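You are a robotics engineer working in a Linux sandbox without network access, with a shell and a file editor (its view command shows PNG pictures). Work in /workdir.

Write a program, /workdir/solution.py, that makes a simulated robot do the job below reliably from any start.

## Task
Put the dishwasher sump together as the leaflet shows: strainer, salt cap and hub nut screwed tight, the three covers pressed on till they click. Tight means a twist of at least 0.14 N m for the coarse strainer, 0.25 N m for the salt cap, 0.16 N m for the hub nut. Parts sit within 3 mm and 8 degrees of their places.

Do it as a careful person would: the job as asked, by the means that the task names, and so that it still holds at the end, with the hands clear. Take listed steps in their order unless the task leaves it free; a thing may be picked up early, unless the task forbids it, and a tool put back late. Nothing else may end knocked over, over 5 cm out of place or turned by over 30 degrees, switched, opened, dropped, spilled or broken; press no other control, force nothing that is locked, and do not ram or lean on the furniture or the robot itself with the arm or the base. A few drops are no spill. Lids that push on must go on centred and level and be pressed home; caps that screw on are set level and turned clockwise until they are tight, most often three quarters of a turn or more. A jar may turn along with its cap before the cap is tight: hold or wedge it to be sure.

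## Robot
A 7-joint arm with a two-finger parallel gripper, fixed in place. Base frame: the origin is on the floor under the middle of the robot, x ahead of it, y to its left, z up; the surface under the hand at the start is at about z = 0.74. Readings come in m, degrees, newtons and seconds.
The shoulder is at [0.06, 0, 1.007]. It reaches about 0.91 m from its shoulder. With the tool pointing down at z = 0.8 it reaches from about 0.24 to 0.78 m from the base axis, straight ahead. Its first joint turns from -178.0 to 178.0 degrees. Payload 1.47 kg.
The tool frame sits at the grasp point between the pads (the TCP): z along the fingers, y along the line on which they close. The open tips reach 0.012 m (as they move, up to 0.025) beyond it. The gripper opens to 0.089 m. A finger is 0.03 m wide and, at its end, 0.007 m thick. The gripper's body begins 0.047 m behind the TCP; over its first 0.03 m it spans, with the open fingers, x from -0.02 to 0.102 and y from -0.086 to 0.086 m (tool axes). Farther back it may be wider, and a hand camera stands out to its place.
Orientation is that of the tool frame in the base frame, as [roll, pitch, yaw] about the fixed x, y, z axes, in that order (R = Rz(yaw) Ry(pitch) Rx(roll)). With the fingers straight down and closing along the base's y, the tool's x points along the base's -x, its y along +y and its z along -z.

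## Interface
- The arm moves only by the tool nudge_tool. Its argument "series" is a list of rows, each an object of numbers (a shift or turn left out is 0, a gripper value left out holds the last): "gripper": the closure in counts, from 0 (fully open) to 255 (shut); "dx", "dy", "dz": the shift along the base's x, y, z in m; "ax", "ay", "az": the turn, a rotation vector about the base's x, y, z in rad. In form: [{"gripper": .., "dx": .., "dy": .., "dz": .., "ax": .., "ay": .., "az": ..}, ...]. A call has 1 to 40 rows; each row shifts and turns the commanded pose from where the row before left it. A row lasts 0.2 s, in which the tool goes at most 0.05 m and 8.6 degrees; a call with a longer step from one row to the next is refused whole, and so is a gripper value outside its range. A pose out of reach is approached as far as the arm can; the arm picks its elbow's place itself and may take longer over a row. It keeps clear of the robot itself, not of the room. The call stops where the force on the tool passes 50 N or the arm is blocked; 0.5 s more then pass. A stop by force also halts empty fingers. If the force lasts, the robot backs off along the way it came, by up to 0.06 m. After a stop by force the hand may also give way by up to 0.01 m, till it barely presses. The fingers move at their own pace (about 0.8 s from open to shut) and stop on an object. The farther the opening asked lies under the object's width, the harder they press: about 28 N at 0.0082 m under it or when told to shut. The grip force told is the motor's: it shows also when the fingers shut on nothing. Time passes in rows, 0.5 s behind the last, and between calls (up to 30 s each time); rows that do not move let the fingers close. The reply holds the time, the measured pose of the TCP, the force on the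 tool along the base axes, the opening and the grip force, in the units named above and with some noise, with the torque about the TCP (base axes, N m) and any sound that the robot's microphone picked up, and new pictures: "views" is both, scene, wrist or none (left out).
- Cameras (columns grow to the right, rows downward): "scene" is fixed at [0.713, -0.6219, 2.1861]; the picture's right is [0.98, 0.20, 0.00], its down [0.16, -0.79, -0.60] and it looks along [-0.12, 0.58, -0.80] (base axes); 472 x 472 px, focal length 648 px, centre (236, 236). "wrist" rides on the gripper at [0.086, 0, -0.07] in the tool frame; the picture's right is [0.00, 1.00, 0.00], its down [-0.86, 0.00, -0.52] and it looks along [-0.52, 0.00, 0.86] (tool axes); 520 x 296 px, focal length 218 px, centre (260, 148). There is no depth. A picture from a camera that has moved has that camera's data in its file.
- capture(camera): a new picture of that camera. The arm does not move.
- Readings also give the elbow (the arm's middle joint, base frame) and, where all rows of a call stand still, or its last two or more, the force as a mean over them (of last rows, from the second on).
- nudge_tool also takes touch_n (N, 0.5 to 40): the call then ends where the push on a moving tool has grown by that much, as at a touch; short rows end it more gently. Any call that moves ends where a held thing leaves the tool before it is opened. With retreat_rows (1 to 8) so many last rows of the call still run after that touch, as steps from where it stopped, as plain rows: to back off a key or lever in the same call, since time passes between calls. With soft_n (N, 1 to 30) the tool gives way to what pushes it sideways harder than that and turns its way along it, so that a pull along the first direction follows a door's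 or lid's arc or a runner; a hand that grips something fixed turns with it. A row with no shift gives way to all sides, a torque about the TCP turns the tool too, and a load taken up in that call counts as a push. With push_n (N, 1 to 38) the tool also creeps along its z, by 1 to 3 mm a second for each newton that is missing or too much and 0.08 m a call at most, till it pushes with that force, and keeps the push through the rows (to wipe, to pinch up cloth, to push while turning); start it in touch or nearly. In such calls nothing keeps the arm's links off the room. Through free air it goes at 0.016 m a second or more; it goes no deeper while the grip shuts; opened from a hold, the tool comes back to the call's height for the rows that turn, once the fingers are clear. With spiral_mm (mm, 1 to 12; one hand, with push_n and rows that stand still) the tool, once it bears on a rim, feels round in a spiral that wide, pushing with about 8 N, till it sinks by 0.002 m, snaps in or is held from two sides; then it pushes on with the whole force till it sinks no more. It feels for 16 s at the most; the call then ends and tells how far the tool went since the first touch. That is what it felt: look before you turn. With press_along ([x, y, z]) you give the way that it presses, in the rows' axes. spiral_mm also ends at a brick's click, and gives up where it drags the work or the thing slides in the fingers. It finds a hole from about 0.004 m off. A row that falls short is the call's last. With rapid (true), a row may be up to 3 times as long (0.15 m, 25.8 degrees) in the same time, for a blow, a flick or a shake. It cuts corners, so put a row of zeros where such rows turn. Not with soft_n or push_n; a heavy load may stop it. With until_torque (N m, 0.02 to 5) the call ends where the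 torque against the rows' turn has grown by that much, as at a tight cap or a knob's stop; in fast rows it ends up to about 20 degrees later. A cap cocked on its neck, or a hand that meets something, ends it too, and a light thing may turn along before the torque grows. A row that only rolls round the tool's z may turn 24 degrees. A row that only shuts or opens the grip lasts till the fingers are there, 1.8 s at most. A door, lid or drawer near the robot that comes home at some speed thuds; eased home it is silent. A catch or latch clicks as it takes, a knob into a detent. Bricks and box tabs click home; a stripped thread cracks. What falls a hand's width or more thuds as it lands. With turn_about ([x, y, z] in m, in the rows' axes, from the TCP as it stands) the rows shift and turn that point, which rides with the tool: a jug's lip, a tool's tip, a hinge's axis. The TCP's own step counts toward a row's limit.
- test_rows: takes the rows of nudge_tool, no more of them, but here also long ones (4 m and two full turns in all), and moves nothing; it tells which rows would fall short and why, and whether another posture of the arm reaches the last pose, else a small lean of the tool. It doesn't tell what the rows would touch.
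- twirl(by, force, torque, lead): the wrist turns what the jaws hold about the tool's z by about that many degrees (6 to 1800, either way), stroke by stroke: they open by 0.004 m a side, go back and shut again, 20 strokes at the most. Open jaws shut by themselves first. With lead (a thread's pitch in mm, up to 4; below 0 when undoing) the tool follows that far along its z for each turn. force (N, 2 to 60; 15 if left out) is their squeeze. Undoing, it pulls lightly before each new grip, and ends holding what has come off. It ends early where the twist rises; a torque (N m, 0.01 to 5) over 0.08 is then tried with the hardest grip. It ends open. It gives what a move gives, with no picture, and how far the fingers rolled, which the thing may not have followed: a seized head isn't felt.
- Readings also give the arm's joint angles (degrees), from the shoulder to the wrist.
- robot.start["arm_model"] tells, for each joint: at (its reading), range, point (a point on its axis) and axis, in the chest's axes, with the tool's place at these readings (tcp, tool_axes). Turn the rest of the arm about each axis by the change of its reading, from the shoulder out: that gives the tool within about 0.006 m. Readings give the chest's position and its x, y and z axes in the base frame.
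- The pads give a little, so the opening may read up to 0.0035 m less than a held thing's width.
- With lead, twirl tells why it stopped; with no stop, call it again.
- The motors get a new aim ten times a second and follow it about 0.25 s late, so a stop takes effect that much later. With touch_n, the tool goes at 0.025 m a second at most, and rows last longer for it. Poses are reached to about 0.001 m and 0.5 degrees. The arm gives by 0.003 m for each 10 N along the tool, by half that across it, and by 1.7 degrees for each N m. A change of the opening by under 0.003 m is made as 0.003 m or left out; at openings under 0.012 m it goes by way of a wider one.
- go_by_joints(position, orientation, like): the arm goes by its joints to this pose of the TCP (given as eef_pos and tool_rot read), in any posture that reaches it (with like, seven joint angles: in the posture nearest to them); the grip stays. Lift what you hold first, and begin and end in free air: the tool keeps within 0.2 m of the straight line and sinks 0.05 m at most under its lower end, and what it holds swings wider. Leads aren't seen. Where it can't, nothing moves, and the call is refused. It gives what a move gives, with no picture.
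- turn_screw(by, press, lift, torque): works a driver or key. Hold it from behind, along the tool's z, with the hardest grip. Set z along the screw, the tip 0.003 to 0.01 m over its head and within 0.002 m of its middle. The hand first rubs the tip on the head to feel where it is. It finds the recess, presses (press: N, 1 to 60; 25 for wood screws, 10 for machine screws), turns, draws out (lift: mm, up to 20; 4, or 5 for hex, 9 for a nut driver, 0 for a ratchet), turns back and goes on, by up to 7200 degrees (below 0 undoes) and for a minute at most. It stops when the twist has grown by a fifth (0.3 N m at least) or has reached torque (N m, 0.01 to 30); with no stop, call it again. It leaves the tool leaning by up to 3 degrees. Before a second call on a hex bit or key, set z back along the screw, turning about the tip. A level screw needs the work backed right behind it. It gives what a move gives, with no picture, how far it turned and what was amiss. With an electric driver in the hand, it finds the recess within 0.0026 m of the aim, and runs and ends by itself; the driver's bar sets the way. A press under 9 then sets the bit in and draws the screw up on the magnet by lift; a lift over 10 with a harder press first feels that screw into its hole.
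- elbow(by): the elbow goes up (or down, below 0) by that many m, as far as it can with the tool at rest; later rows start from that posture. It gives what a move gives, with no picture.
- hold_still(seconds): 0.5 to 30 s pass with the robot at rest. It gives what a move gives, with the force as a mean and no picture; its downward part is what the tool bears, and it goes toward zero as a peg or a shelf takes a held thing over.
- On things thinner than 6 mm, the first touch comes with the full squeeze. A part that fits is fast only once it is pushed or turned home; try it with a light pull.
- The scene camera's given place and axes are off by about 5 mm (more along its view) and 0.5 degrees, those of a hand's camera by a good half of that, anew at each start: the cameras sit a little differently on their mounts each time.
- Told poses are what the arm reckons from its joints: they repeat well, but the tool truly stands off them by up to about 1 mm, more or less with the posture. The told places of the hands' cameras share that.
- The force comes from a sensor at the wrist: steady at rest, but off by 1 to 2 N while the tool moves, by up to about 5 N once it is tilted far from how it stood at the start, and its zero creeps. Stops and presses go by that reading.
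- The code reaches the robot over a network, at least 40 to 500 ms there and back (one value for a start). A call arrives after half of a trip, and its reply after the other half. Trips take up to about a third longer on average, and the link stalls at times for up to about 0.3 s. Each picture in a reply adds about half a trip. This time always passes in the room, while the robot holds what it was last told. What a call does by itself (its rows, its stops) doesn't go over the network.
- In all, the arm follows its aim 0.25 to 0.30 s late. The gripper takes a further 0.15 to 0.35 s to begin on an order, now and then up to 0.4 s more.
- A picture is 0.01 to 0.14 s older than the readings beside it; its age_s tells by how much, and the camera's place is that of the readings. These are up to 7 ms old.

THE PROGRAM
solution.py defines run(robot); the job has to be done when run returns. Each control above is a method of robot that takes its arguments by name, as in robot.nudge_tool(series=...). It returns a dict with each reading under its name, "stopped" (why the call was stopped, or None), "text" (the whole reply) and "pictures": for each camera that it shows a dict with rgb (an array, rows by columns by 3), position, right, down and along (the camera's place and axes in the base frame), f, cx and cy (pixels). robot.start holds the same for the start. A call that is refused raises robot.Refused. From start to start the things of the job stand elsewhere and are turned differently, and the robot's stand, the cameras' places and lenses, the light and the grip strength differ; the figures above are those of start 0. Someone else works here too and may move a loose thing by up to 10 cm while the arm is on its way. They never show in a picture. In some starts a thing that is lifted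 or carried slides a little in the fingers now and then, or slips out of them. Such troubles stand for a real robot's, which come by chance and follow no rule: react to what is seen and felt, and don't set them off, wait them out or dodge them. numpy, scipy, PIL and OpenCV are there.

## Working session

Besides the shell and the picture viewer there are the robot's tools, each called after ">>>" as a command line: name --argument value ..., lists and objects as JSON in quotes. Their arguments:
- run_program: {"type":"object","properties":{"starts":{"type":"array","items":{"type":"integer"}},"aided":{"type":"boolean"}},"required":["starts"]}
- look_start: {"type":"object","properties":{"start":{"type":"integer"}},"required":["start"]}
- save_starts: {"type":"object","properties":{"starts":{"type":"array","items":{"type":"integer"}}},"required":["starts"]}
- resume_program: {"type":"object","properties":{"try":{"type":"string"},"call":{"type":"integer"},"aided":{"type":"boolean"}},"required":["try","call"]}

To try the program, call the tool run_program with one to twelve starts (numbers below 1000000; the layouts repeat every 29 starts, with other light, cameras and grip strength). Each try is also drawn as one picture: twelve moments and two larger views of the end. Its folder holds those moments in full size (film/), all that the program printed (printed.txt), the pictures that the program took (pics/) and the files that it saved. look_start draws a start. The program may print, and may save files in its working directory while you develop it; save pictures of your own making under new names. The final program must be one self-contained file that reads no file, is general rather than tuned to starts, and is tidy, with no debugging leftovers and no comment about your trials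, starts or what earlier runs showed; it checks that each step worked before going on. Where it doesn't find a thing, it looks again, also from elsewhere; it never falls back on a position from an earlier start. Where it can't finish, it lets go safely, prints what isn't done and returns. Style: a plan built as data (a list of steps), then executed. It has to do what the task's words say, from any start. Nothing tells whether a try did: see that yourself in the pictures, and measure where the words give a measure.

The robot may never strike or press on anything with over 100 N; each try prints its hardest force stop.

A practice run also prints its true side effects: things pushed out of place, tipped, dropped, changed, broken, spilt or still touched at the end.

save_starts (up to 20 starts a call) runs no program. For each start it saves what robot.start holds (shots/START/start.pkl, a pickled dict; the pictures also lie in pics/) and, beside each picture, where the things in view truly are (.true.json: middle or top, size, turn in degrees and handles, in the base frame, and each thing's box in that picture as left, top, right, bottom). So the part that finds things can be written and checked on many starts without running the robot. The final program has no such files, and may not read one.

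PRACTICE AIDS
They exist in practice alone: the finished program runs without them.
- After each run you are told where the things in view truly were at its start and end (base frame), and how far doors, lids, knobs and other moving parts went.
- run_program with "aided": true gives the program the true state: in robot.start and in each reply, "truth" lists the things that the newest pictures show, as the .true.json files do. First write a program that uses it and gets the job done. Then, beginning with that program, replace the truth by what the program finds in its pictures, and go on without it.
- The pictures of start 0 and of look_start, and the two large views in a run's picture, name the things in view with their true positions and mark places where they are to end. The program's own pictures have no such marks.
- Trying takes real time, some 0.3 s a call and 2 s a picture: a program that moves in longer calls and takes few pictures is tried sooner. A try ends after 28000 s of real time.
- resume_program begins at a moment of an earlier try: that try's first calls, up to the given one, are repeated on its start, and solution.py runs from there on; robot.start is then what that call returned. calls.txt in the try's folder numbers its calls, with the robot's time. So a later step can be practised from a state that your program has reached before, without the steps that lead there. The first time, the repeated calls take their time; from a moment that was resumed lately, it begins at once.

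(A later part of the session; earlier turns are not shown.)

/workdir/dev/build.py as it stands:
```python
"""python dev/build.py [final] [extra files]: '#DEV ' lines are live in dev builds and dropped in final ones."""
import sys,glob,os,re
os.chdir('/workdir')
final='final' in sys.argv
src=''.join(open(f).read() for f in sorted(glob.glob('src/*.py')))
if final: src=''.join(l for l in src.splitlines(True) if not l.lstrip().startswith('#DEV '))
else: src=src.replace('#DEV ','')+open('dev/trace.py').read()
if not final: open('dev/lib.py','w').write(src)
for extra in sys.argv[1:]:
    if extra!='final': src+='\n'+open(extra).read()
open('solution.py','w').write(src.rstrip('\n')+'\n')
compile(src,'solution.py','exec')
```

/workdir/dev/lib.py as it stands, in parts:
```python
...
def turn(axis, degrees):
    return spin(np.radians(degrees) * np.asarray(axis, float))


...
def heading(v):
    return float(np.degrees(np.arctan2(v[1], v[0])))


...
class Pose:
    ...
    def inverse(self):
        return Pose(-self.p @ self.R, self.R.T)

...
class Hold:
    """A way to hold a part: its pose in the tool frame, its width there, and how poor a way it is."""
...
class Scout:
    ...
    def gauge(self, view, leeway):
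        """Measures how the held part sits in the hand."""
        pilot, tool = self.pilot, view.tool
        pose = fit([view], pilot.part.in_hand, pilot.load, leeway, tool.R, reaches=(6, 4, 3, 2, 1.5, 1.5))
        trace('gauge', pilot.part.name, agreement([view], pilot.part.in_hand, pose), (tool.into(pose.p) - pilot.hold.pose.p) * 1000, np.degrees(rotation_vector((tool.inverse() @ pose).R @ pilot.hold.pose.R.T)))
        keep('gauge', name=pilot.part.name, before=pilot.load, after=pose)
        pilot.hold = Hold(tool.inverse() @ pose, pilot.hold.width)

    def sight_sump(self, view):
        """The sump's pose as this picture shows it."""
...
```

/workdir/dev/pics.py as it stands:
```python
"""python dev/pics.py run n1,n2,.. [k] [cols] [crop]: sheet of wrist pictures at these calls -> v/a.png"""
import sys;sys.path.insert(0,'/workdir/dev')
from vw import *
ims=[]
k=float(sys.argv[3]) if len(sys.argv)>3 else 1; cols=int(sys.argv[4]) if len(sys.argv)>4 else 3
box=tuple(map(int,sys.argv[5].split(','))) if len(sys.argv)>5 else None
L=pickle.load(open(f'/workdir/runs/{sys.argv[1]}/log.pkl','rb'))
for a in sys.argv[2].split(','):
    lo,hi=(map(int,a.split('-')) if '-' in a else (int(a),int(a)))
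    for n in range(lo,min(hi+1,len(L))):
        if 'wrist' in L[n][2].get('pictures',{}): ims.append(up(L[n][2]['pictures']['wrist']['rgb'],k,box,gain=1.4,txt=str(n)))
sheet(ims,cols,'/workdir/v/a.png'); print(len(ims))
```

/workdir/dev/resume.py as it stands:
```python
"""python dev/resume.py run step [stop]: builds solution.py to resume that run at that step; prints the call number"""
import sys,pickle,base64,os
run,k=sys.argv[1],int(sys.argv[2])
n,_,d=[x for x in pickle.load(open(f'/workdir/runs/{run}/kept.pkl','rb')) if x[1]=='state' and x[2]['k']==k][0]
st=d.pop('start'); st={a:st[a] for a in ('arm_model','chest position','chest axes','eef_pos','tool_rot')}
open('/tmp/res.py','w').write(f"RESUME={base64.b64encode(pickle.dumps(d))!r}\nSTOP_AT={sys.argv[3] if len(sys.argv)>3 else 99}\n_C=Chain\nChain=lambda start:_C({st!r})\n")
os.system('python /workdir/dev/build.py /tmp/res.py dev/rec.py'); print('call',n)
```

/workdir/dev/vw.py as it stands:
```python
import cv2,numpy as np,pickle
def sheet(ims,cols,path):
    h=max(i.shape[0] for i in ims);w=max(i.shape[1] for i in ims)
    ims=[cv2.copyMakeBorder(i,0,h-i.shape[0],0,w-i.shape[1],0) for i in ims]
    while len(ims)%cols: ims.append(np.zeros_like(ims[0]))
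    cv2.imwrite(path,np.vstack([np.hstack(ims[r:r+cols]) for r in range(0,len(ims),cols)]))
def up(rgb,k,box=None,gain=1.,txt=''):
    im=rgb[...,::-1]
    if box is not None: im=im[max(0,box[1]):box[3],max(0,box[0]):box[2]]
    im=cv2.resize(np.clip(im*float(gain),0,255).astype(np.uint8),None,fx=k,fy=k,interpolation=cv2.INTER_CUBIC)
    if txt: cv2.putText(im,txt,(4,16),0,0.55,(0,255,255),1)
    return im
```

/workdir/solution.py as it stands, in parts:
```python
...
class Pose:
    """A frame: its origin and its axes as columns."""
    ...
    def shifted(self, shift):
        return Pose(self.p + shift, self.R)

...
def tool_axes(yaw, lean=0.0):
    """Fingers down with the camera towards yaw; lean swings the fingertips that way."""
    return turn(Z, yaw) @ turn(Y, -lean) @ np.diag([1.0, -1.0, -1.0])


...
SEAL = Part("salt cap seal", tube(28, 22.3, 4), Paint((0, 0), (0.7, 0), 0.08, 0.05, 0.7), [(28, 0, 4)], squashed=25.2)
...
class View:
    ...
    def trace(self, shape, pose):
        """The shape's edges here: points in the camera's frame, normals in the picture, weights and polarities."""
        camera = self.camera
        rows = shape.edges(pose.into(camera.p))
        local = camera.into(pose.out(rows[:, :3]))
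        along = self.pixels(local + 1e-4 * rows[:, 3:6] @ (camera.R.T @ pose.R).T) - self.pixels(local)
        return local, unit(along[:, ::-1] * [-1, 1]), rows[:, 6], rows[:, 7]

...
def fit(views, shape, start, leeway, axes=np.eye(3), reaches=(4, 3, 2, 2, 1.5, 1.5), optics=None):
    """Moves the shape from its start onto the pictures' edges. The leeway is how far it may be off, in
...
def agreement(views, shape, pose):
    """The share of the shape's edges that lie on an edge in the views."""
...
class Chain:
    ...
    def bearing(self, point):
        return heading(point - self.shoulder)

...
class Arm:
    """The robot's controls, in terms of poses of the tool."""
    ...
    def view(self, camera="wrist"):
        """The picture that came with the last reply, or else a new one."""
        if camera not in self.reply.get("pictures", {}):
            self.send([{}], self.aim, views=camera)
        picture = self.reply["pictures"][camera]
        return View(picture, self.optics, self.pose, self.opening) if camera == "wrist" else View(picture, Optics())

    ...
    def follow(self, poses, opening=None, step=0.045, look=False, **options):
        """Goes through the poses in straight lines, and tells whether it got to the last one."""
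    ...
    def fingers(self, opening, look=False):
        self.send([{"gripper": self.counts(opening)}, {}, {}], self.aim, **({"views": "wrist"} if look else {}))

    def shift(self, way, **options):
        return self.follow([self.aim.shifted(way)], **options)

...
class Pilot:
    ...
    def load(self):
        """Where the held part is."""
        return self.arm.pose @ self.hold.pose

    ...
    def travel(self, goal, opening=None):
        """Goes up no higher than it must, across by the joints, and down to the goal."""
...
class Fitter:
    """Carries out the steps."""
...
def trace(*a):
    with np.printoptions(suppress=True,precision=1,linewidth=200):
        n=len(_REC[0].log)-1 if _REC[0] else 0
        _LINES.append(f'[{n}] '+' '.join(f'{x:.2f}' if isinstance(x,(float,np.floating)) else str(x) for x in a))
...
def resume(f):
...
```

View /workdir/v/a.png

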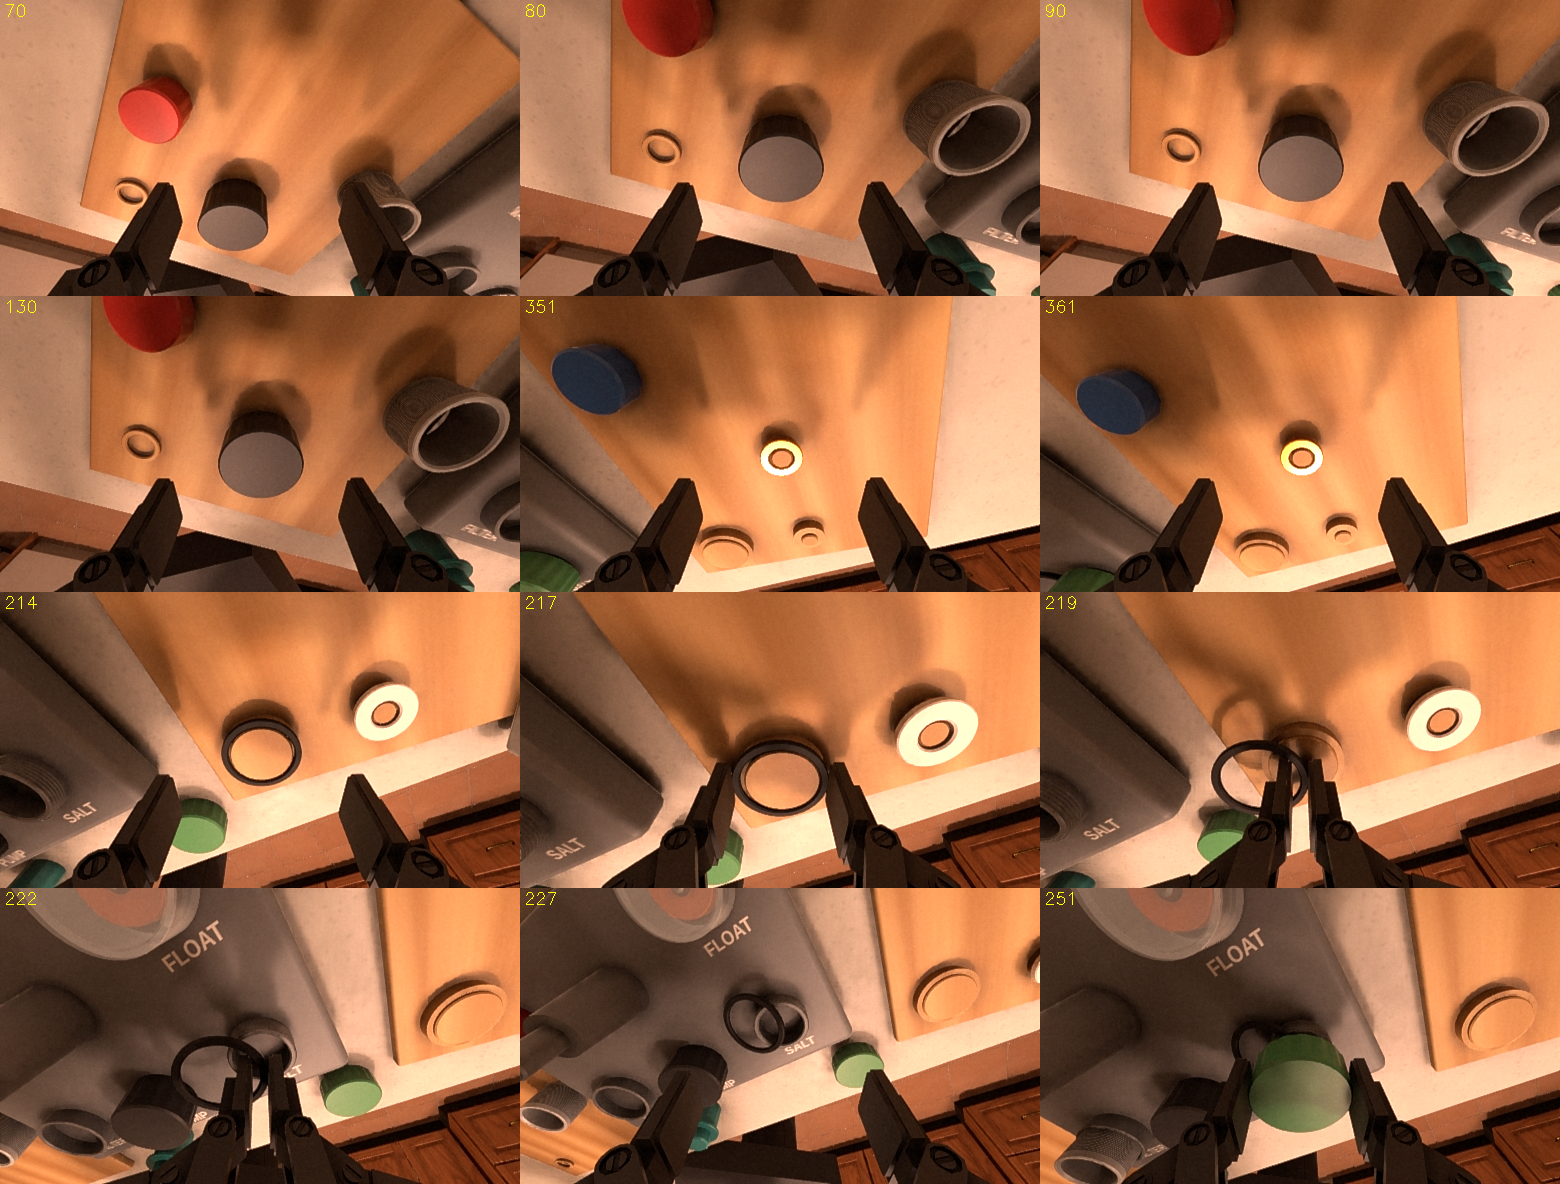

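```bash
cd /workdir
python - <<'E'
import pickle
L=pickle.load(open('/workdir/runs/014_start2/log.pkl','rb'))
for n in range(214,227):
    c,k,o=L[n]; print(n,c,{a:b for a,b in k.items() if a!='series'} if c!='go_by_joints' else '',o['eef_pos'],o['gripper_width'],o['grasp_force'],o['contact_force'],o['stopped'])
E
cat > dev/exp.py <<'E'
"""python dev/exp.py run step file: solution.py that resumes that run at that step and calls trial(fitter) from the file"""
import sys,os,subprocess
out=subprocess.run(['python','/workdir/dev/resume.py',sys.argv[1],sys.argv[2]],capture_output=True,text=True); print(out.stdout,out.stderr)
open('/tmp/hook.py','w').write('''
def _truth(name):
    for t in _REC[0].log[-1][2].get('truth',[]):
        if t['name'].endswith(name): return np.array(t['centre'])*1000,t['yaw'],t['tilt'],np.array(t['foot_top_z'])*1000
def _say(f,txt,name):
    a=f.arm; trace(txt,'tcp',a.pose.p*1000,'w',a.opening*1000,'grip',a.grip,'F',a.force,'|',*(_truth(name) or ()))
def run(robot):
    f=Fitter(robot); resume(f); trial(f)
''')
os.system(f'python /workdir/dev/build.py /tmp/res.py /tmp/hook.py {sys.argv[3]} dev/rec.py')
E
cat > /tmp/e1.py <<'E'
def trial(f):
    arm,pilot,b=f.arm,f.pilot,f.bench
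    p=b.poses[SEAL]
    R=tool_axes(arm.chain.bearing(p.p))
    pilot.travel(Pose(p.p+Z*0.052,R),Arm.FULL)
    v=arm.view(); q=fit([v],SEAL.shape,p,(3,3,0.2,0,0,0)); trace('fit',q.p*1000,agreement([v],SEAL.shape,q))
    for k,(side,extra) in enumerate([(1,0),(-1,0.0005),(1,-0.0003),(-1,0)]):
        at=q.p+R[:,1]*side*0.02225
        arm.follow([Pose(at+Z*0.040,R)],0.022); _say(f,'over','seal')
        arm.follow([Pose(at+Z*0.025,R)],step=0.002,touch_n=3); _say(f,'down','seal')
        if extra: arm.shift(Z*extra)
        arm.fingers(0,look=True); _say(f,'shut','seal')
        z=arm.aim
        arm.shift(Z*0.016,step=0.004,touch_n=10,look=True); _say(f,'up','seal')
        arm.shift(Z*0.05,step=0.03); arm.shift(-Z*0.05,step=0.03,look=True); _say(f,'shaken','seal')
        arm.follow([z.shifted(-Z*0.001)],step=0.002,touch_n=3); _say(f,'back','seal')
        arm.fingers(0.022); _say(f,'open','seal')
        arm.follow([Pose(p.p+Z*0.052,R)],step=0.01); arm.fingers(Arm.FULL,look=True); _say(f,'away','seal')
        v=arm.view(); q=fit([v],SEAL.shape,p,(3,3,0.2,0,0,0)); trace('fit',q.p*1000,agreement([v],SEAL.shape,q))
E
python dev/exp.py 014_start2 6 /tmp/e1.py
```

```text
214 nudge_tool {'views': 'wrist'} [0.5972, -0.0333, 0.8135] 0.0887 0.1 [0.4, -0.1, 0.1] None
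215 nudge_tool {} [0.596, -0.0331, 0.8136] 0.07 0.2 [0.4, -0.1, 0.3] None
216 nudge_tool {'touch_n': 5} [0.5954, -0.0334, 0.7841] 0.07 0.0 [0.6, -0.1, 0.0] None
217 nudge_tool {'views': 'wrist'} [0.5956, -0.0334, 0.7844] 0.0561 27.5 [0.5, -0.3, 2.3] None
218 nudge_tool {'touch_n': 20, 'views': 'wrist'} [0.5966, -0.0335, 0.7891] 0.0218 4.5 [-2.3, 2.6, 11.9] stopped in row 3: the force on the tool changed by as much as was asked; the commanded pose now lies on the row's line, as far along as the tool got
219 nudge_tool {'touch_n': 20, 'views': 'wrist'} [0.5948, -0.0336, 0.7973] 0.0099 27.8 [0.3, -0.1, 0.1] None
220 nudge_tool {} [0.5946, -0.0333, 0.8622] 0.0099 28.1 [0.6, 0.0, 0.0] None
221 go_by_joints  [0.5491, 0.1081, 0.8651] 0.0099 27.8 [0.6, 0.1, 0.2] None
222 nudge_tool {'views': 'wrist'} [0.5482, 0.1103, 0.8327] 0.0099 27.5 [0.4, 0.0, 0.0] None
223 nudge_tool {} [0.5469, 0.1102, 0.8223] 0.0099 27.8 [0.6, 0.1, 0.1] None
224 nudge_tool {'touch_n': 4} [0.5473, 0.1101, 0.8192] 0.0099 28.0 [0.5, -0.2, 0.3] None
225 nudge_tool {} [0.5471, 0.1091, 0.8197] 0.0694 0.1 [0.4, 0.0, 0.3] None
226 nudge_tool {} [0.549, 0.1104, 0.8494] 0.0694 0.1 [0.4, -0.1, 0.2] None
call 211
 
```

>>> resume_program --try "014_start2" --call 211 --aided true

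```text
start 2: the program ran to its end; ended at 521 s after 45 calls; force stops 0; side effects: none; picture: runs/015_start2/film.png
truly, at the start (base frame, m): dishwasher sump middle [0.512, 0.215, 0.811], turned -45.0 degrees; pump impeller middle [0.115, 0.465, 0.752], turned 104.0 degrees; mesh filter middle [0.35, 0.344, 0.771], turned -51.0 degrees; flood float middle [0.47, 0.439, 0.751], turned 125.0 degrees; salt cap seal middle [0.596, -0.035, 0.763], turned -52.0 degrees; bearing ring middle [0.647, -0.1, 0.763], turned -52.0 degrees; spray arm middle [0.754, -0.154, 0.761], turned -149.0 degrees; thrust washer middle [0.722, -0.042, 0.762], turned -52.0 degrees; valve cap middle [0.219, 0.466, 0.766], turned -45.0 degrees; pump cover middle [0.272, 0.413, 0.767], turned -45.0 degrees; coarse strainer middle [0.352, 0.168, 0.768], turned 36.0 degrees; float dome middle [0.335, 0.527, 0.772], turned -60.0 degrees; salt cap middle [0.491, 0.001, 0.751], turned 6.0 degrees; hub nut middle [0.733, 0.075, 0.762], turned 76.0 degrees; sump parts board middle [0.275, 0.409, 0.748], turned -45.0 degrees; sump leaflet middle [0.72, 0.422, 0.873], turned -47.0 degrees
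truly, at the end (base frame, m): dishwasher sump middle [0.512, 0.215, 0.811], turned -45.0 degrees; mesh filter middle [0.35, 0.344, 0.771], turned -51.0 degrees; flood float middle [0.625, 0.187, 0.789], turned 102.0 degrees; salt cap seal middle [0.597, -0.032, 0.764], turned -56.0 degrees; bearing ring middle [0.647, -0.1, 0.763], turned -52.0 degrees; spray arm middle [0.754, -0.154, 0.761], turned -149.0 degrees; thrust washer middle [0.722, -0.041, 0.762], turned -52.0 degrees; valve cap middle [0.484, 0.328, 0.792], turned -75.0 degrees; pump cover middle [0.471, 0.174, 0.794], turned -103.0 degrees; coarse strainer middle [0.352, 0.168, 0.768], turned 36.0 degrees; float dome middle [0.625, 0.187, 0.798], turned -106.0 degrees; salt cap middle [0.491, 0.001, 0.751], turned 6.0 degrees; hub nut middle [0.733, 0.075, 0.762], turned 76.0 degrees; spray arm board middle [0.717, -0.035, 0.752], turned -52.0 degrees
```

```bash
cd /workdir && cut -c1-200 runs/015_start2/log.txt | grep -v nudge_tool; python dev/pics.py 015_start2 0-45 2 5 160,110,360,260
```

```text
[0] travel [596.7 -33.5 812.7] at 0.93
[3] fit [595.4 -33.4 760.5] 0.69
[4] over tcp [594.  -55.4 800.6] w 22.10 grip 0.10 F [ 0.5 -0.1  0.1] | [596. -35. 763.] -52.00 0 [761. 765.]
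[5] down tcp [594.6 -55.5 789. ] w 22.10 grip 0.10 F [ 0.4 -0.1  0.8] | [596. -35. 763.] -52.00 0 [761. 765.]
[6] shut tcp [594.6 -55.5 789.1] w 0.00 grip 22.60 F [ 0.4 -0.2  0.6] | [596. -33. 763.] -51.00 0 [761. 765.]
[7] up tcp [594.2 -55.3 804.8] w 0.00 grip 23.10 F [ 0.6 -0.   0.1] | [596. -33. 763.] -51.00 0 [761. 765.]
[9] shaken tcp [593.8 -55.5 804.5] w 0.00 grip 22.90 F [ 0.6  0.  -0.1] | [596. -33. 763.] -51.00 0 [761. 765.]
[10] back tcp [594.  -55.4 788.9] w 0.00 grip 22.80 F [-1.1  0.2  3.6] | [596. -33. 763.] -51.00 0 [761. 765.]
[11] open tcp [593.9 -55.4 788.8] w 22.10 grip 0.10 F [0.5 0.  0.5] | [596. -33. 763.] -52.00 0 [761. 765.]
[13] away tcp [596.6 -33.2 812.7] w 88.70 grip 0.00 F [ 0.5 -0.2  0.1] | [596. -33. 763.] -52.00 0 [761. 765.]
[13] fit [595.8 -32.  760.6] 0.74
[14] over tcp [597.4  -9.4 800.4] w 22.10 grip 0.10 F [ 0.6 -0.1  0. ] | [596. -33. 763.] -52.00 0 [761. 765.]
[15] down tcp [597.8  -9.3 788.9] w 22.10 grip 0.10 F [0.3 0.1 0.7] | [596. -33. 763.] -52.00 0 [761. 765.]
[17] shut tcp [597.9  -9.3 789. ] w 0.00 grip 22.80 F [ 0.6 -0.   0.5] | [596. -33. 763.] -52.00 0 [761. 765.]
[18] up tcp [597.6  -9.2 805. ] w 0.00 grip 22.80 F [ 0.5 -0.   0.1] | [596. -33. 763.] -52.00 0 [761. 765.]
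[20] shaken tcp [597.3  -9.8 805.5] w 0.00 grip 22.60 F [ 0.5 -0.2  0. ] | [596. -33. 763.] -52.00 0 [761. 765.]
[21] back tcp [597.6  -9.5 789.1] w 0.00 grip 22.70 F [ 0.7 -0.1  1. ] | [596. -33. 763.] -52.00 0 [761. 765.]
[22] open tcp [597.7  -9.3 788.8] w 22.10 grip 0.00 F [0.6 0.7 2.2] | [596. -34. 763.] -52.00 0 [761. 765.]
[24] away tcp [596.3 -33.6 812.6] w 88.70 grip 0.00 F [0.4 0.  0.1] | [596. -34. 763.] -52.00 0 [761. 765.]
[24] fit [595.9 -32.7 760.5] 0.70
[25] over tcp [593.6 -55.2 800.8] w 22.40 grip 0.00 F [ 0.6 -0.2  0.2] | [596. -34. 763.] -52.00 0 [761. 765.]
[26] down tcp [594.2 -55.2 789.1] w 22.40 grip 0.00 F [0.4 0.1 0.6] | [596. -34. 763.] -52.00 0 [761. 765.]
[28] shut tcp [594.3 -55.3 789.3] w 0.00 grip 20.80 F [ 0.5 -0.2  0.5] | [596. -33. 763.] -52.00 0 [761. 765.]
[29] up tcp [594.1 -55.1 804.6] w 0.00 grip 20.50 F [ 0.3 -0.1 -0. ] | [596. -33. 763.] -52.00 0 [761. 765.]
[31] shaken tcp [594.3 -55.3 804.7] w 0.00 grip 20.30 F [ 0.6 -0.1 -0.3] | [596. -33. 763.] -52.00 0 [761. 765.]
[32] back tcp [594.8 -55.2 789.1] w 0.00 grip 20.40 F [0.2 0.2 0.8] | [596. -33. 763.] -52.00 0 [761. 765.]
[33] open tcp [594.7 -55.2 789. ] w 22.10 grip 0.00 F [0.3 0.2 0.3] | [598. -32. 764.] -55.00 3 [760. 768.]
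[35] away tcp [596.6 -33.6 812.7] w 88.70 grip 0.00 F [ 0.3 -0.1  0.1] | [598. -32. 764.] -55.00 3 [760. 768.]
[35] fit [596.9 -31.5 760.8] 0.65
[36] over tcp [598.5  -9.4 800.8] w 21.80 grip 0.00 F [ 0.3  0.1 -0.2] | [598. -32. 764.] -55.00 3 [760. 768.]
[37] down tcp [598.6  -9.4 789. ] w 21.80 grip 0.10 F [0.1 0.1 0.5] | [598. -32. 764.] -55.00 3 [760. 768.]
[38] shut tcp [598.6  -9.4 789.1] w 0.00 grip 22.80 F [0.2 0.1 0.4] | [597. -32. 764.] -57.00 3 [760. 768.]
[39] up tcp [598.2  -9.6 804.9] w 0.00 grip 22.70 F [0.2 0.1 0. ] | [597. -32. 764.] -57.00 3 [760. 768.]
[41] shaken tcp [598.1  -9.4 804.9] w 0.00 grip 22.50 F [ 0.5  0.2 -0.4] | [597. -32. 764.] -57.00 3 [760. 768.]
[42] back tcp [598.6  -9.5 788.9] w 0.00 grip 22.90 F [0.  0.  2.3] | [597. -32. 764.] -57.00 3 [760. 768.]
[43] open tcp [598.6  -9.3 788.5] w 22.10 grip 0.00 F [0.3 0.9 2.4] | [597. -32. 764.] -56.00 2 [761. 767.]
[45] away tcp [596.3 -33.4 812.5] w 88.70 grip 0.10 F [0.3 0.1 0.1] | [597. -32. 764.] -56.00 2 [761. 767.]
[45] fit [596.1 -31.4 760.8] 0.74
[45] wall 75.47 cpu 0.43 pics 18
18
```

```bash
cd /workdir && cut -c1-170 runs/013_start26/log.txt | grep -v "nudge_tool" | head -120
```

```text
[0] travel [606.7  66.8 821.8] at 0.90
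[2] close look salt cap seal 0.65 [-0.4  0.1  0.2] 0.00 0.00
[2] seen salt cap seal 0.66 [606.2  66.8 760.7] 0.00
[5] seal 30.00 783.60 55.30 27.80 [ 0.2 -0.  -0.1] ([0.606, 0.067, 0.764], -52.0, 1, [0.761, 0.766])
[6] seal up 789.10 31.30 3.90 [-0.4  0.   4.6] ([0.607, 0.067, 0.766], -51.0, 1, [0.763, 0.769])
[7] seal up 789.10 31.30 2.70 [0.6 0.3 2.4] ([0.606, 0.067, 0.766], -51.0, 0, [0.764, 0.768])
[8] seal up 789.10 30.80 1.90 [-0.2  0.2 -0.2] ([0.605, 0.066, 0.766], -50.0, 0, [0.764, 0.768])
[9] seal up 791.20 30.80 2.00 [-0.2  0.1 -0.2] ([0.605, 0.066, 0.768], -50.0, 0, [0.766, 0.77])
[10] seal up 793.10 30.80 1.60 [ 0.2 -0.  -0.4] ([0.605, 0.066, 0.77], -50.0, 0, [0.768, 0.772])
[11] seal up 795.30 30.80 1.20 [-0.2 -0.  -0.3] ([0.605, 0.066, 0.772], -50.0, 0, [0.77, 0.774])
[12] seal up 797.30 30.80 1.70 [-0.2  0.  -0.1] ([0.605, 0.066, 0.774], -50.0, 0, [0.772, 0.776])
[13] seal up 799.00 30.80 1.90 [-0.1 -0.1 -0.5] ([0.605, 0.066, 0.776], -50.0, 0, [0.774, 0.778])
[16] travel [606.2  66.8 821.8] at 0.86
[19] close look salt cap seal 0.69 [ 0.  -0.4  0.2] 0.00 0.00
[19] seen salt cap seal 0.67 [606.1  66.6 760.5] 0.00
[22] seal 0.00 784.20 54.70 27.80 [-0.4 -0.2  1.4] ([0.607, 0.066, 0.763], -49.0, 1, [0.761, 0.766])
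[23] seal up 789.50 25.20 28.20 [0.  0.4 2.1] ([0.606, 0.067, 0.767], -49.0, 0, [0.764, 0.769])
[24] seal up 791.40 25.20 28.10 [-0.1  0.1 -0. ] ([0.606, 0.066, 0.769], -49.0, 0, [0.766, 0.771])
[25] seal up 795.50 25.20 28.00 [-0.4  0.2 -0.2] ([0.606, 0.066, 0.773], -49.0, 0, [0.771, 0.775])
[26] seal up 799.60 25.20 28.10 [-0.5  0.1 -0.1] ([0.606, 0.066, 0.777], -49.0, 0, [0.775, 0.779])
[29] travel [606.1  66.6 821.6] at 0.86
[32] close look salt cap seal 0.69 [ 0.2 -0.6  0.4] 0.00 0.00
[32] seen salt cap seal 0.66 [606.2  66.2 760.5] 0.00
[35] seal 40.00 783.80 54.70 28.10 [-0.4  0.2  0. ] ([0.606, 0.066, 0.764], -49.0, 0, [0.762, 0.766])
[36] seal up 788.20 41.70 2.30 [ 0.4 -0.6  1.9] ([0.606, 0.066, 0.766], -49.0, 0, [0.764, 0.768])
[37] seal up 792.50 39.90 0.10 [-0.4  0.4 -0.2] ([0.606, 0.065, 0.766], -49.0, 0, [0.764, 0.768])
[38] seal up 796.40 39.90 0.10 [-0.4  0.1 -0.1] ([0.607, 0.065, 0.764], -49.0, 5, [0.759, 0.769])
[39] seal up 800.50 39.90 0.00 [-0.2  0.2 -0.2] ([0.607, 0.065, 0.764], -49.0, 5, [0.759, 0.769])
[42] wall 75.99 cpu 13.52 pics 16
```

```bash
cd /workdir && cat > /tmp/e2.py <<'E'
def true_xy(f):
    return _truth('seal')[0]/1000
def outside(f,p,z,yaw=0):
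    arm=f.arm; R=tool_axes(arm.chain.bearing(p)+yaw)
    f.pilot.travel(Pose(np.array([*p[:2],z+0.03]),R),0.07)
    arm.follow([Pose(np.array([*p[:2],z]),R)],step=0.004,touch_n=5); _say(f,'around','seal')
    arm.fingers(0,look=True); _say(f,'shut','seal')
    for k in range(5):
        arm.shift(Z*0.004,step=0.004,touch_n=20,look=True); _say(f,'up','seal')
def trial(f):
    arm,pilot,b=f.arm,f.pilot,f.bench
    p=b.poses.pop(SEAL)
    R=tool_axes(arm.chain.bearing(p.p))
    pilot.travel(Pose(p.p+Z*0.052,R),Arm.FULL)
    v=arm.view(); q=fit([v],SEAL.shape,p,(3,3,0.2,0,0,0)); trace('fit',q.p*1000,agreement([v],SEAL.shape,q))
    outside(f,q.p,0.7830)
    seat=b.seat('salt').p; Rs=tool_axes(arm.chain.bearing(seat))
    pilot.travel(Pose(seat+Z*0.050,Rs)); _say(f,'OVAL OVER NECK','seal'); trace('seat',seat*1000)
    spot=b.boards[[len(a.knobs) for a,_ in b.boards].index(3)][1].out([-0.07,-0.01,0.012])
    pilot.travel(Pose(spot+Z*0.04,R)); arm.shift(-Z*0.02,step=0.002,touch_n=3); _say(f,'down','seal')
    arm.shift(Z*0.001); arm.fingers(0.07,look=True); _say(f,'open','seal')
    arm.follow([Pose(spot+Z*0.052,R)],Arm.FULL,look=True)
    v=arm.view(); q=fit([v],SEAL.shape,Pose(spot),(3,3,0.2,0,0,0)); trace('fit',q.p*1000,agreement([v],SEAL.shape,q))
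    at=q.p+R[:,1]*0.0225
    arm.follow([Pose(at+Z*0.040,R)],0.024); _say(f,'over','seal')
    arm.follow([Pose(at+Z*0.022,R)],step=0.002,touch_n=3); _say(f,'down','seal')
    arm.fingers(0,look=True); _say(f,'shut','seal')
    arm.shift(Z*0.016,step=0.004,touch_n=10,look=True); _say(f,'up','seal')
    pilot.travel(Pose(seat+Z*0.050+Rs[:,1]*0.0225,Rs)); _say(f,'WALL OVER NECK','seal')
    arm.shift(-Z*0.02,step=0.002,touch_n=3,look=True); _say(f,'down','seal')
    arm.fingers(0.024,look=True); _say(f,'open','seal')
    arm.shift(Z*0.03,look=True); _say(f,'away','seal')
E
python dev/exp.py 014_start2 6 /tmp/e2.py
```

```text
call 211
 
```

>>> resume_program --try "014_start2" --call 211 --aided true

```text
start 2: the program ran to its end; ended at 489 s after 33 calls; force stops 0; side effects: none; picture: runs/016_start2/film.png
truly, at the start (base frame, m): dishwasher sump middle [0.512, 0.215, 0.811], turned -45.0 degrees; pump impeller middle [0.115, 0.465, 0.752], turned 104.0 degrees; mesh filter middle [0.35, 0.344, 0.771], turned -51.0 degrees; flood float middle [0.47, 0.439, 0.751], turned 125.0 degrees; salt cap seal middle [0.596, -0.035, 0.763], turned -52.0 degrees; bearing ring middle [0.647, -0.1, 0.763], turned -52.0 degrees; spray arm middle [0.754, -0.154, 0.761], turned -149.0 degrees; thrust washer middle [0.722, -0.042, 0.762], turned -52.0 degrees; valve cap middle [0.219, 0.466, 0.766], turned -45.0 degrees; pump cover middle [0.272, 0.413, 0.767], turned -45.0 degrees; coarse strainer middle [0.352, 0.168, 0.768], turned 36.0 degrees; float dome middle [0.335, 0.527, 0.772], turned -60.0 degrees; salt cap middle [0.491, 0.001, 0.751], turned 6.0 degrees; hub nut middle [0.733, 0.075, 0.762], turned 76.0 degrees; sump parts board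 middle [0.275, 0.409, 0.748], turned -45.0 degrees; sump leaflet middle [0.72, 0.422, 0.873], turned -47.0 degrees
truly, at the end (base frame, m): dishwasher sump middle [0.512, 0.215, 0.811], turned -45.0 degrees; mesh filter middle [0.35, 0.344, 0.771], turned -51.0 degrees; flood float middle [0.625, 0.187, 0.789], turned 102.0 degrees; salt cap seal middle [0.667, 0.035, 0.754], turned -53.0 degrees; bearing ring middle [0.647, -0.1, 0.763], turned -52.0 degrees; spray arm middle [0.754, -0.154, 0.761], turned -149.0 degrees; thrust washer middle [0.722, -0.042, 0.762], turned -52.0 degrees; valve cap middle [0.484, 0.328, 0.792], turned -75.0 degrees; pump cover middle [0.471, 0.174, 0.794], turned -103.0 degrees; coarse strainer middle [0.352, 0.168, 0.768], turned 36.0 degrees; float dome middle [0.625, 0.187, 0.798], turned -106.0 degrees; salt cap middle [0.491, 0.001, 0.751], turned 6.0 degrees; hub nut middle [0.733, 0.074, 0.762], turned 76.0 degrees; spray arm board middle [0.717, -0.036, 0.752], turned -52.0 degrees; sump leaflet middle [0.72, 0.422, 0.873], turned -47.0 degrees; sump parts board middle [0.275, 0.409, 0.748], turned -45.0 degrees
```

```bash
cd /workdir && cut -c1-200 runs/016_start2/log.txt | grep -v nudge_tool; python dev/pics.py 016_start2 0-60 2 4 160,110,360,260
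```

```text
[0] travel [596.7 -33.5 812.7] at 0.93
[3] fit [595.6 -33.7 760.5] 0.69
[3] travel [595.6 -33.7 813. ] at 0.85
[7] around tcp [595.5 -33.6 783.1] w 70.00 grip 0.10 F [ 0.6 -0.   0.3] | [596. -35. 763.] -52.00 0 [761. 765.]
[8] shut tcp [595.7 -33.7 783.4] w 56.10 grip 28.20 F [ 0.2 -0.2  1.5] | [596. -34. 763.] -52.00 1 [761. 766.]
[9] up tcp [595.9 -34.1 788.2] w 35.70 grip 0.40 F [-0.4  0.1  3.4] | [597. -25. 764.] -52.00 11 [754. 773.]
[10] up tcp [595.8 -34.3 791.7] w 9.90 grip 28.00 F [ 0.3 -0.1  0.1] | [597. -12. 766.] -52.00 14 [755. 777.]
[11] up tcp [596.  -34.2 796.3] w 9.90 grip 27.70 F [ 0.4  0.  -0. ] | [597. -12. 770.] -52.00 14 [759. 782.]
[12] up tcp [595.8 -34.1 800.1] w 9.90 grip 27.80 F [ 0.5 -0.1  0.1] | [597. -12. 774.] -52.00 14 [763. 786.]
[13] up tcp [595.7 -34.2 804.2] w 9.90 grip 27.90 F [ 0.5 -0.  -0.1] | [597. -12. 778.] -52.00 14 [767. 790.]
[13] travel [547.5 109.8 828.1] at 0.86
[16] OVAL OVER NECK tcp [547.6 110.  828. ] w 9.90 grip 28.10 F [ 0.7 -0.1 -0.1] | [543. 132. 802.] -36.00 14 [791. 813.]
[16] seat [547.5 109.8 778.1]
[16] travel [665.8  14.4 792. ] at 0.86
[20] down tcp [665.9  14.3 785.7] w 9.90 grip 27.70 F [ 0.4 -0.2  0.2] | [667.  37. 760.] -52.00 13 [749. 771.]
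[22] open tcp [666.3  14.2 787.1] w 69.70 grip 0.10 F [ 0.4 -0.1  0.3] | [667.  35. 754.] -53.00 0 [752. 756.]
[23] fit [666.  14. 752.] 0.17
[24] over tcp [665.   -8.  792.8] w 23.50 grip 0.00 F [ 0.3 -0.2  0.1] | [667.  35. 754.] -53.00 0 [752. 756.]
[25] down tcp [664.6  -7.9 780.8] w 23.50 grip 0.00 F [0.  0.  0.7] | [667.  35. 754.] -53.00 0 [752. 756.]
[26] shut tcp [664.6  -7.9 780.8] w 0.00 grip 22.50 F [0.4 0.  0.2] | [667.  35. 754.] -53.00 0 [752. 756.]
[27] up tcp [664.3  -8.1 796.6] w 0.00 grip 23.00 F [ 0.5 -0.1  0.1] | [667.  35. 754.] -53.00 0 [752. 756.]
[27] travel [552.5  87.8 828.1] at 0.86
[30] WALL OVER NECK tcp [552.2  87.7 828.1] w 0.00 grip 22.70 F [ 0.8  0.2 -0.2] | [667.  35. 754.] -53.00 0 [752. 756.]
[31] down tcp [552.5  87.8 818.3] w 0.00 grip 22.50 F [ 0.2 -0.1  0.5] | [667.  35. 754.] -53.00 0 [752. 756.]
[32] open tcp [552.5  87.8 818.3] w 24.10 grip 0.00 F [ 0.4 -0.2  0.3] | [667.  35. 754.] -53.00 0 [752. 756.]
[33] away tcp [552.8  88.  848.5] w 24.10 grip 0.00 F [ 0.  -0.1  0.4] | [667.  35. 754.] -53.00 0 [752. 756.]
[33] wall 42.38 cpu 0.40 pics 19
19
```

View /workdir/v/a.png

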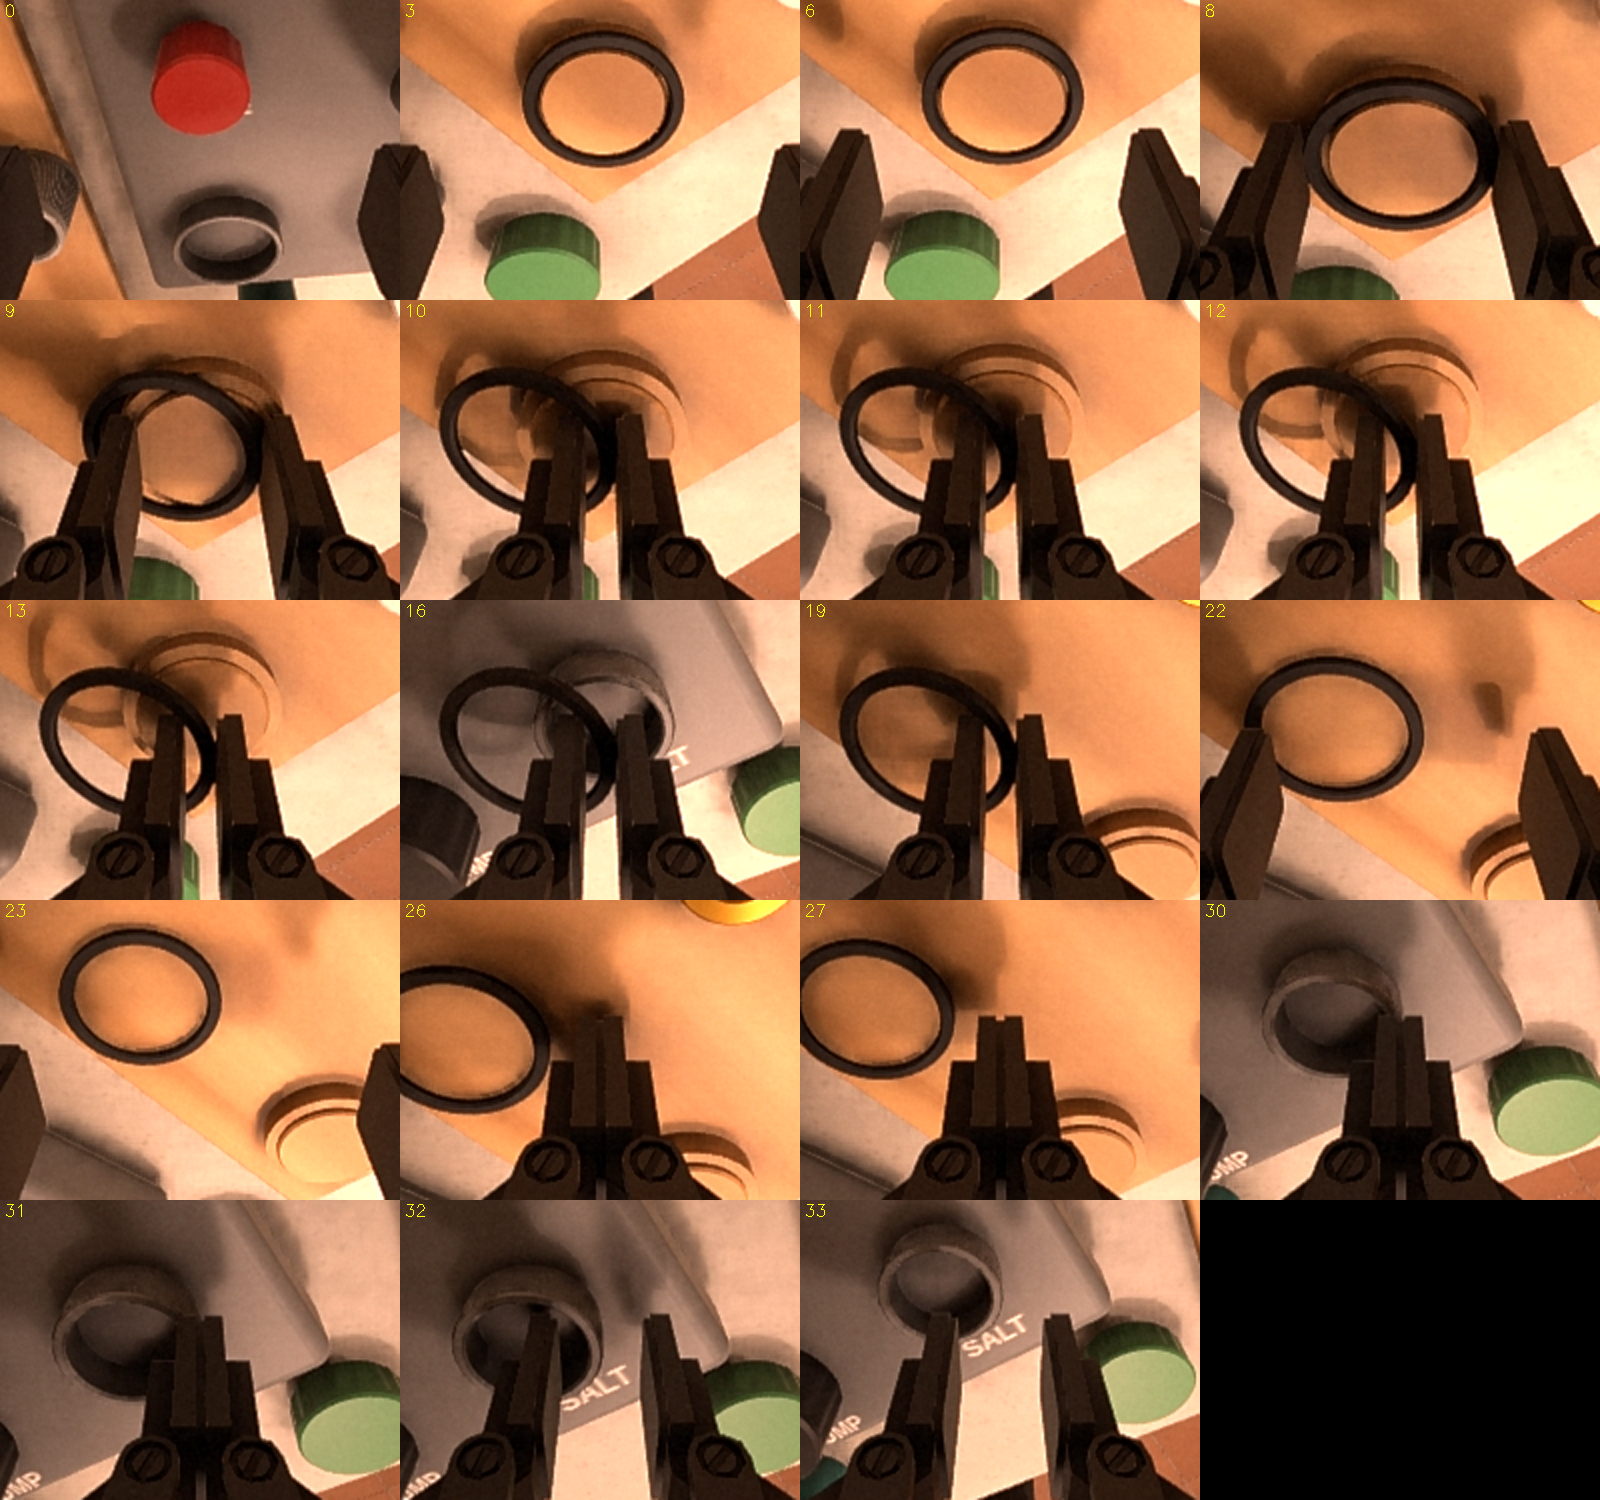

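```bash
cd /workdir && tail -14 runs/016_start2/calls.txt | cut -c1-150; cat > /tmp/e3.py <<'E'
def wall(f,q,R,ground):
    arm=f.arm
    at=q+R[:,1]*0.0225; at[2]=ground
    f.pilot.travel(Pose(at+Z*0.045,R),0.024); _say(f,'over','seal')
    arm.follow([Pose(at+Z*0.022,R)],step=0.002,touch_n=3); _say(f,'down','seal')
    arm.fingers(0,look=True); _say(f,'shut','seal')
    arm.shift(Z*0.016,step=0.004,touch_n=10,look=True); _say(f,'up','seal')
def trial(f):
    arm,pilot,b=f.arm,f.pilot,f.bench
    arm.aim=arm.pose
    b.poses.pop(SEAL); spot=np.array([.667,.035,.752])
    R=tool_axes(arm.chain.bearing(spot))
    arm.follow([Pose(spot+Z*0.052,R)],Arm.FULL,look=True)
    v=arm.view(); q=fit([v],SEAL.shape,Pose(spot),(3,3,0.2,0,0,0)); trace('fit',q.p*1000,agreement([v],SEAL.shape,q))
    wall(f,q.p,R,0.752)
    seat=b.seat('salt').p; Rs=tool_axes(arm.chain.bearing(seat))
    pilot.part=SEAL; pilot.hold=Hold(Pose(np.array([0,-0.0225,0.025]),tool_axes(0).T),0.01)
    f.scout.gauge(arm.view(),(2,2,1,5,5,0))
    pilot.travel(Pose(seat+Z*0.025,Rs@pilot.hold.pose.R)@pilot.hold.pose.inverse()); _say(f,'WALL OVER NECK','seal')
    f.scout.gauge(arm.view(),(1,1,1,2,2,0))
    seat=f.scout.sight_sump(arm.view()).out(b.sump.seat('salt')); trace('seat',seat*1000,pilot.load.p*1000)
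    arm.follow([Pose(seat+Z*0.019,turn(Z,heading(pilot.load.R[:,0])))@pilot.hold.pose.inverse()],step=0.004);_say(f,'lined up','seal')
    arm.shift(-Z*0.007,step=0.002,touch_n=3,look=True); _say(f,'down','seal')
    arm.fingers(0.024,look=True); _say(f,'open','seal')
    arm.shift(Z*0.03,look=True); _say(f,'away','seal')
E
python dev/exp.py 014_start2 6 /tmp/e3.py
```

```text
231 464.3 s nudge_tool
232 465.6 s nudge_tool
233 468.1 s nudge_tool
234 469.6 s nudge_tool
235 471.6 s nudge_tool
236 474.1 s nudge_tool
237 476.1 s nudge_tool
238 478.4 s nudge_tool
239 480.1 s nudge_tool
240 481.6 s go_by_joints
241 483.0 s nudge_tool
242 485.5 s nudge_tool
243 487.7 s nudge_tool
244 489.2 s nudge_tool
call 211
 
```

>>> resume_program --try "016_start2" --call 234 --aided true

```text
start 2: the program ran to its end; ended at 495 s after 14 calls; force stops 0; side effects: none; picture: runs/017_start2/film.png
truly, at the start (base frame, m): dishwasher sump middle [0.512, 0.215, 0.811], turned -45.0 degrees; pump impeller middle [0.115, 0.465, 0.752], turned 104.0 degrees; mesh filter middle [0.35, 0.344, 0.771], turned -51.0 degrees; flood float middle [0.47, 0.439, 0.751], turned 125.0 degrees; salt cap seal middle [0.596, -0.035, 0.763], turned -52.0 degrees; bearing ring middle [0.647, -0.1, 0.763], turned -52.0 degrees; spray arm middle [0.754, -0.154, 0.761], turned -149.0 degrees; thrust washer middle [0.722, -0.042, 0.762], turned -52.0 degrees; valve cap middle [0.219, 0.466, 0.766], turned -45.0 degrees; pump cover middle [0.272, 0.413, 0.767], turned -45.0 degrees; coarse strainer middle [0.352, 0.168, 0.768], turned 36.0 degrees; float dome middle [0.335, 0.527, 0.772], turned -60.0 degrees; salt cap middle [0.491, 0.001, 0.751], turned 6.0 degrees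; hub nut middle [0.733, 0.075, 0.762], turned 76.0 degrees; sump parts board middle [0.275, 0.409, 0.748], turned -45.0 degrees; sump leaflet middle [0.72, 0.422, 0.873], turned -47.0 degrees
truly, at the end (base frame, m): dishwasher sump middle [0.512, 0.215, 0.811], turned -45.0 degrees; mesh filter middle [0.35, 0.344, 0.771], turned -51.0 degrees; flood float middle [0.625, 0.187, 0.789], turned 102.0 degrees; salt cap seal middle [0.548, 0.109, 0.78], turned -54.0 degrees; bearing ring middle [0.647, -0.1, 0.763], turned -52.0 degrees; spray arm middle [0.754, -0.154, 0.761], turned -149.0 degrees; thrust washer middle [0.722, -0.042, 0.762], turned -52.0 degrees; valve cap middle [0.484, 0.328, 0.792], turned -75.0 degrees; pump cover middle [0.471, 0.174, 0.794], turned -103.0 degrees; coarse strainer middle [0.352, 0.168, 0.768], turned 36.0 degrees; float dome middle [0.625, 0.187, 0.798], turned -106.0 degrees; salt cap middle [0.491, 0.001, 0.751], turned 6.0 degrees; hub nut middle [0.733, 0.074, 0.762], turned 76.0 degrees; spray arm board middle [0.717, -0.036, 0.752], turned -52.0 degrees; sump leaflet middle [0.72, 0.422, 0.873], turned -47.0 degrees; sump parts board middle [0.275, 0.409, 0.748], turned -45.0 degrees
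```

```bash
cd /workdir && cut -c1-200 runs/017_start2/log.txt | grep -v nudge_tool; python dev/pics.py 017_start2 0-60 2 4 160,110,360,260
```

```text
[1] fit [668.5  35.9 752.1] 0.80
[1] travel [669.8  13.4 797. ] at 0.85
[4] over tcp [669.7  13.2 796.8] w 23.50 grip 0.10 F [ 0.8 -0.1 -0. ] | [667.  35. 754.] -53.00 0 [752. 756.]
[5] down tcp [670.4  13.3 776.8] w 23.50 grip 0.00 F [0.2 0.  0.7] | [667.  35. 754.] -53.00 0 [752. 756.]
[6] shut tcp [670.4  13.3 776.8] w 9.50 grip 28.30 F [ 0.3 -0.   0.3] | [670.  36. 755.] -59.00 2 [752. 758.]
[7] up tcp [670.6  13.5 792.8] w 9.50 grip 27.20 F [ 0.3 -0.1  0. ] | [670.  36. 771.] -59.00 2 [768. 774.]
[7] gauge salt cap seal 0.29 [ 1.  -1.2  0.1] [-0.8 -3.9  0. ]
[7] travel [551.8  86.5 828.1] at 0.86
[10] WALL OVER NECK tcp [551.6  86.6 828.4] w 9.50 grip 27.90 F [ 0.6 -0.1 -0.4] | [547. 109. 806.] -49.00 1 [803. 809.]
[10] gauge salt cap seal 0.20 [-0.1 -0.   0.1] [-0.4  0.7 -0. ]
[10] sump now 0.50 [0.  0.2 0.2]
[10] seat [547.6 110.  778.3] [547.2 109.8 803.2]
[11] lined up tcp [550.7  85.9 822.2] w 9.50 grip 27.80 F [ 0.4 -0.1 -0. ] | [547. 109. 801.] -49.00 3 [797. 805.]
[12] down tcp [550.9  85.9 819.7] w 9.50 grip 27.70 F [0.6 0.  0.3] | [548. 109. 798.] -49.00 3 [794. 802.]
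[13] open tcp [550.9  85.9 819.7] w 24.10 grip 0.10 F [ 0.4 -0.   0.1] | [548. 109. 780.] -54.00 0 [778. 782.]
[14] away tcp [550.5  85.8 849.9] w 24.10 grip 0.00 F [ 0.  -0.1  0.2] | [548. 109. 780.] -54.00 0 [778. 782.]
[14] wall 22.08 cpu 0.23 pics 9
9
```

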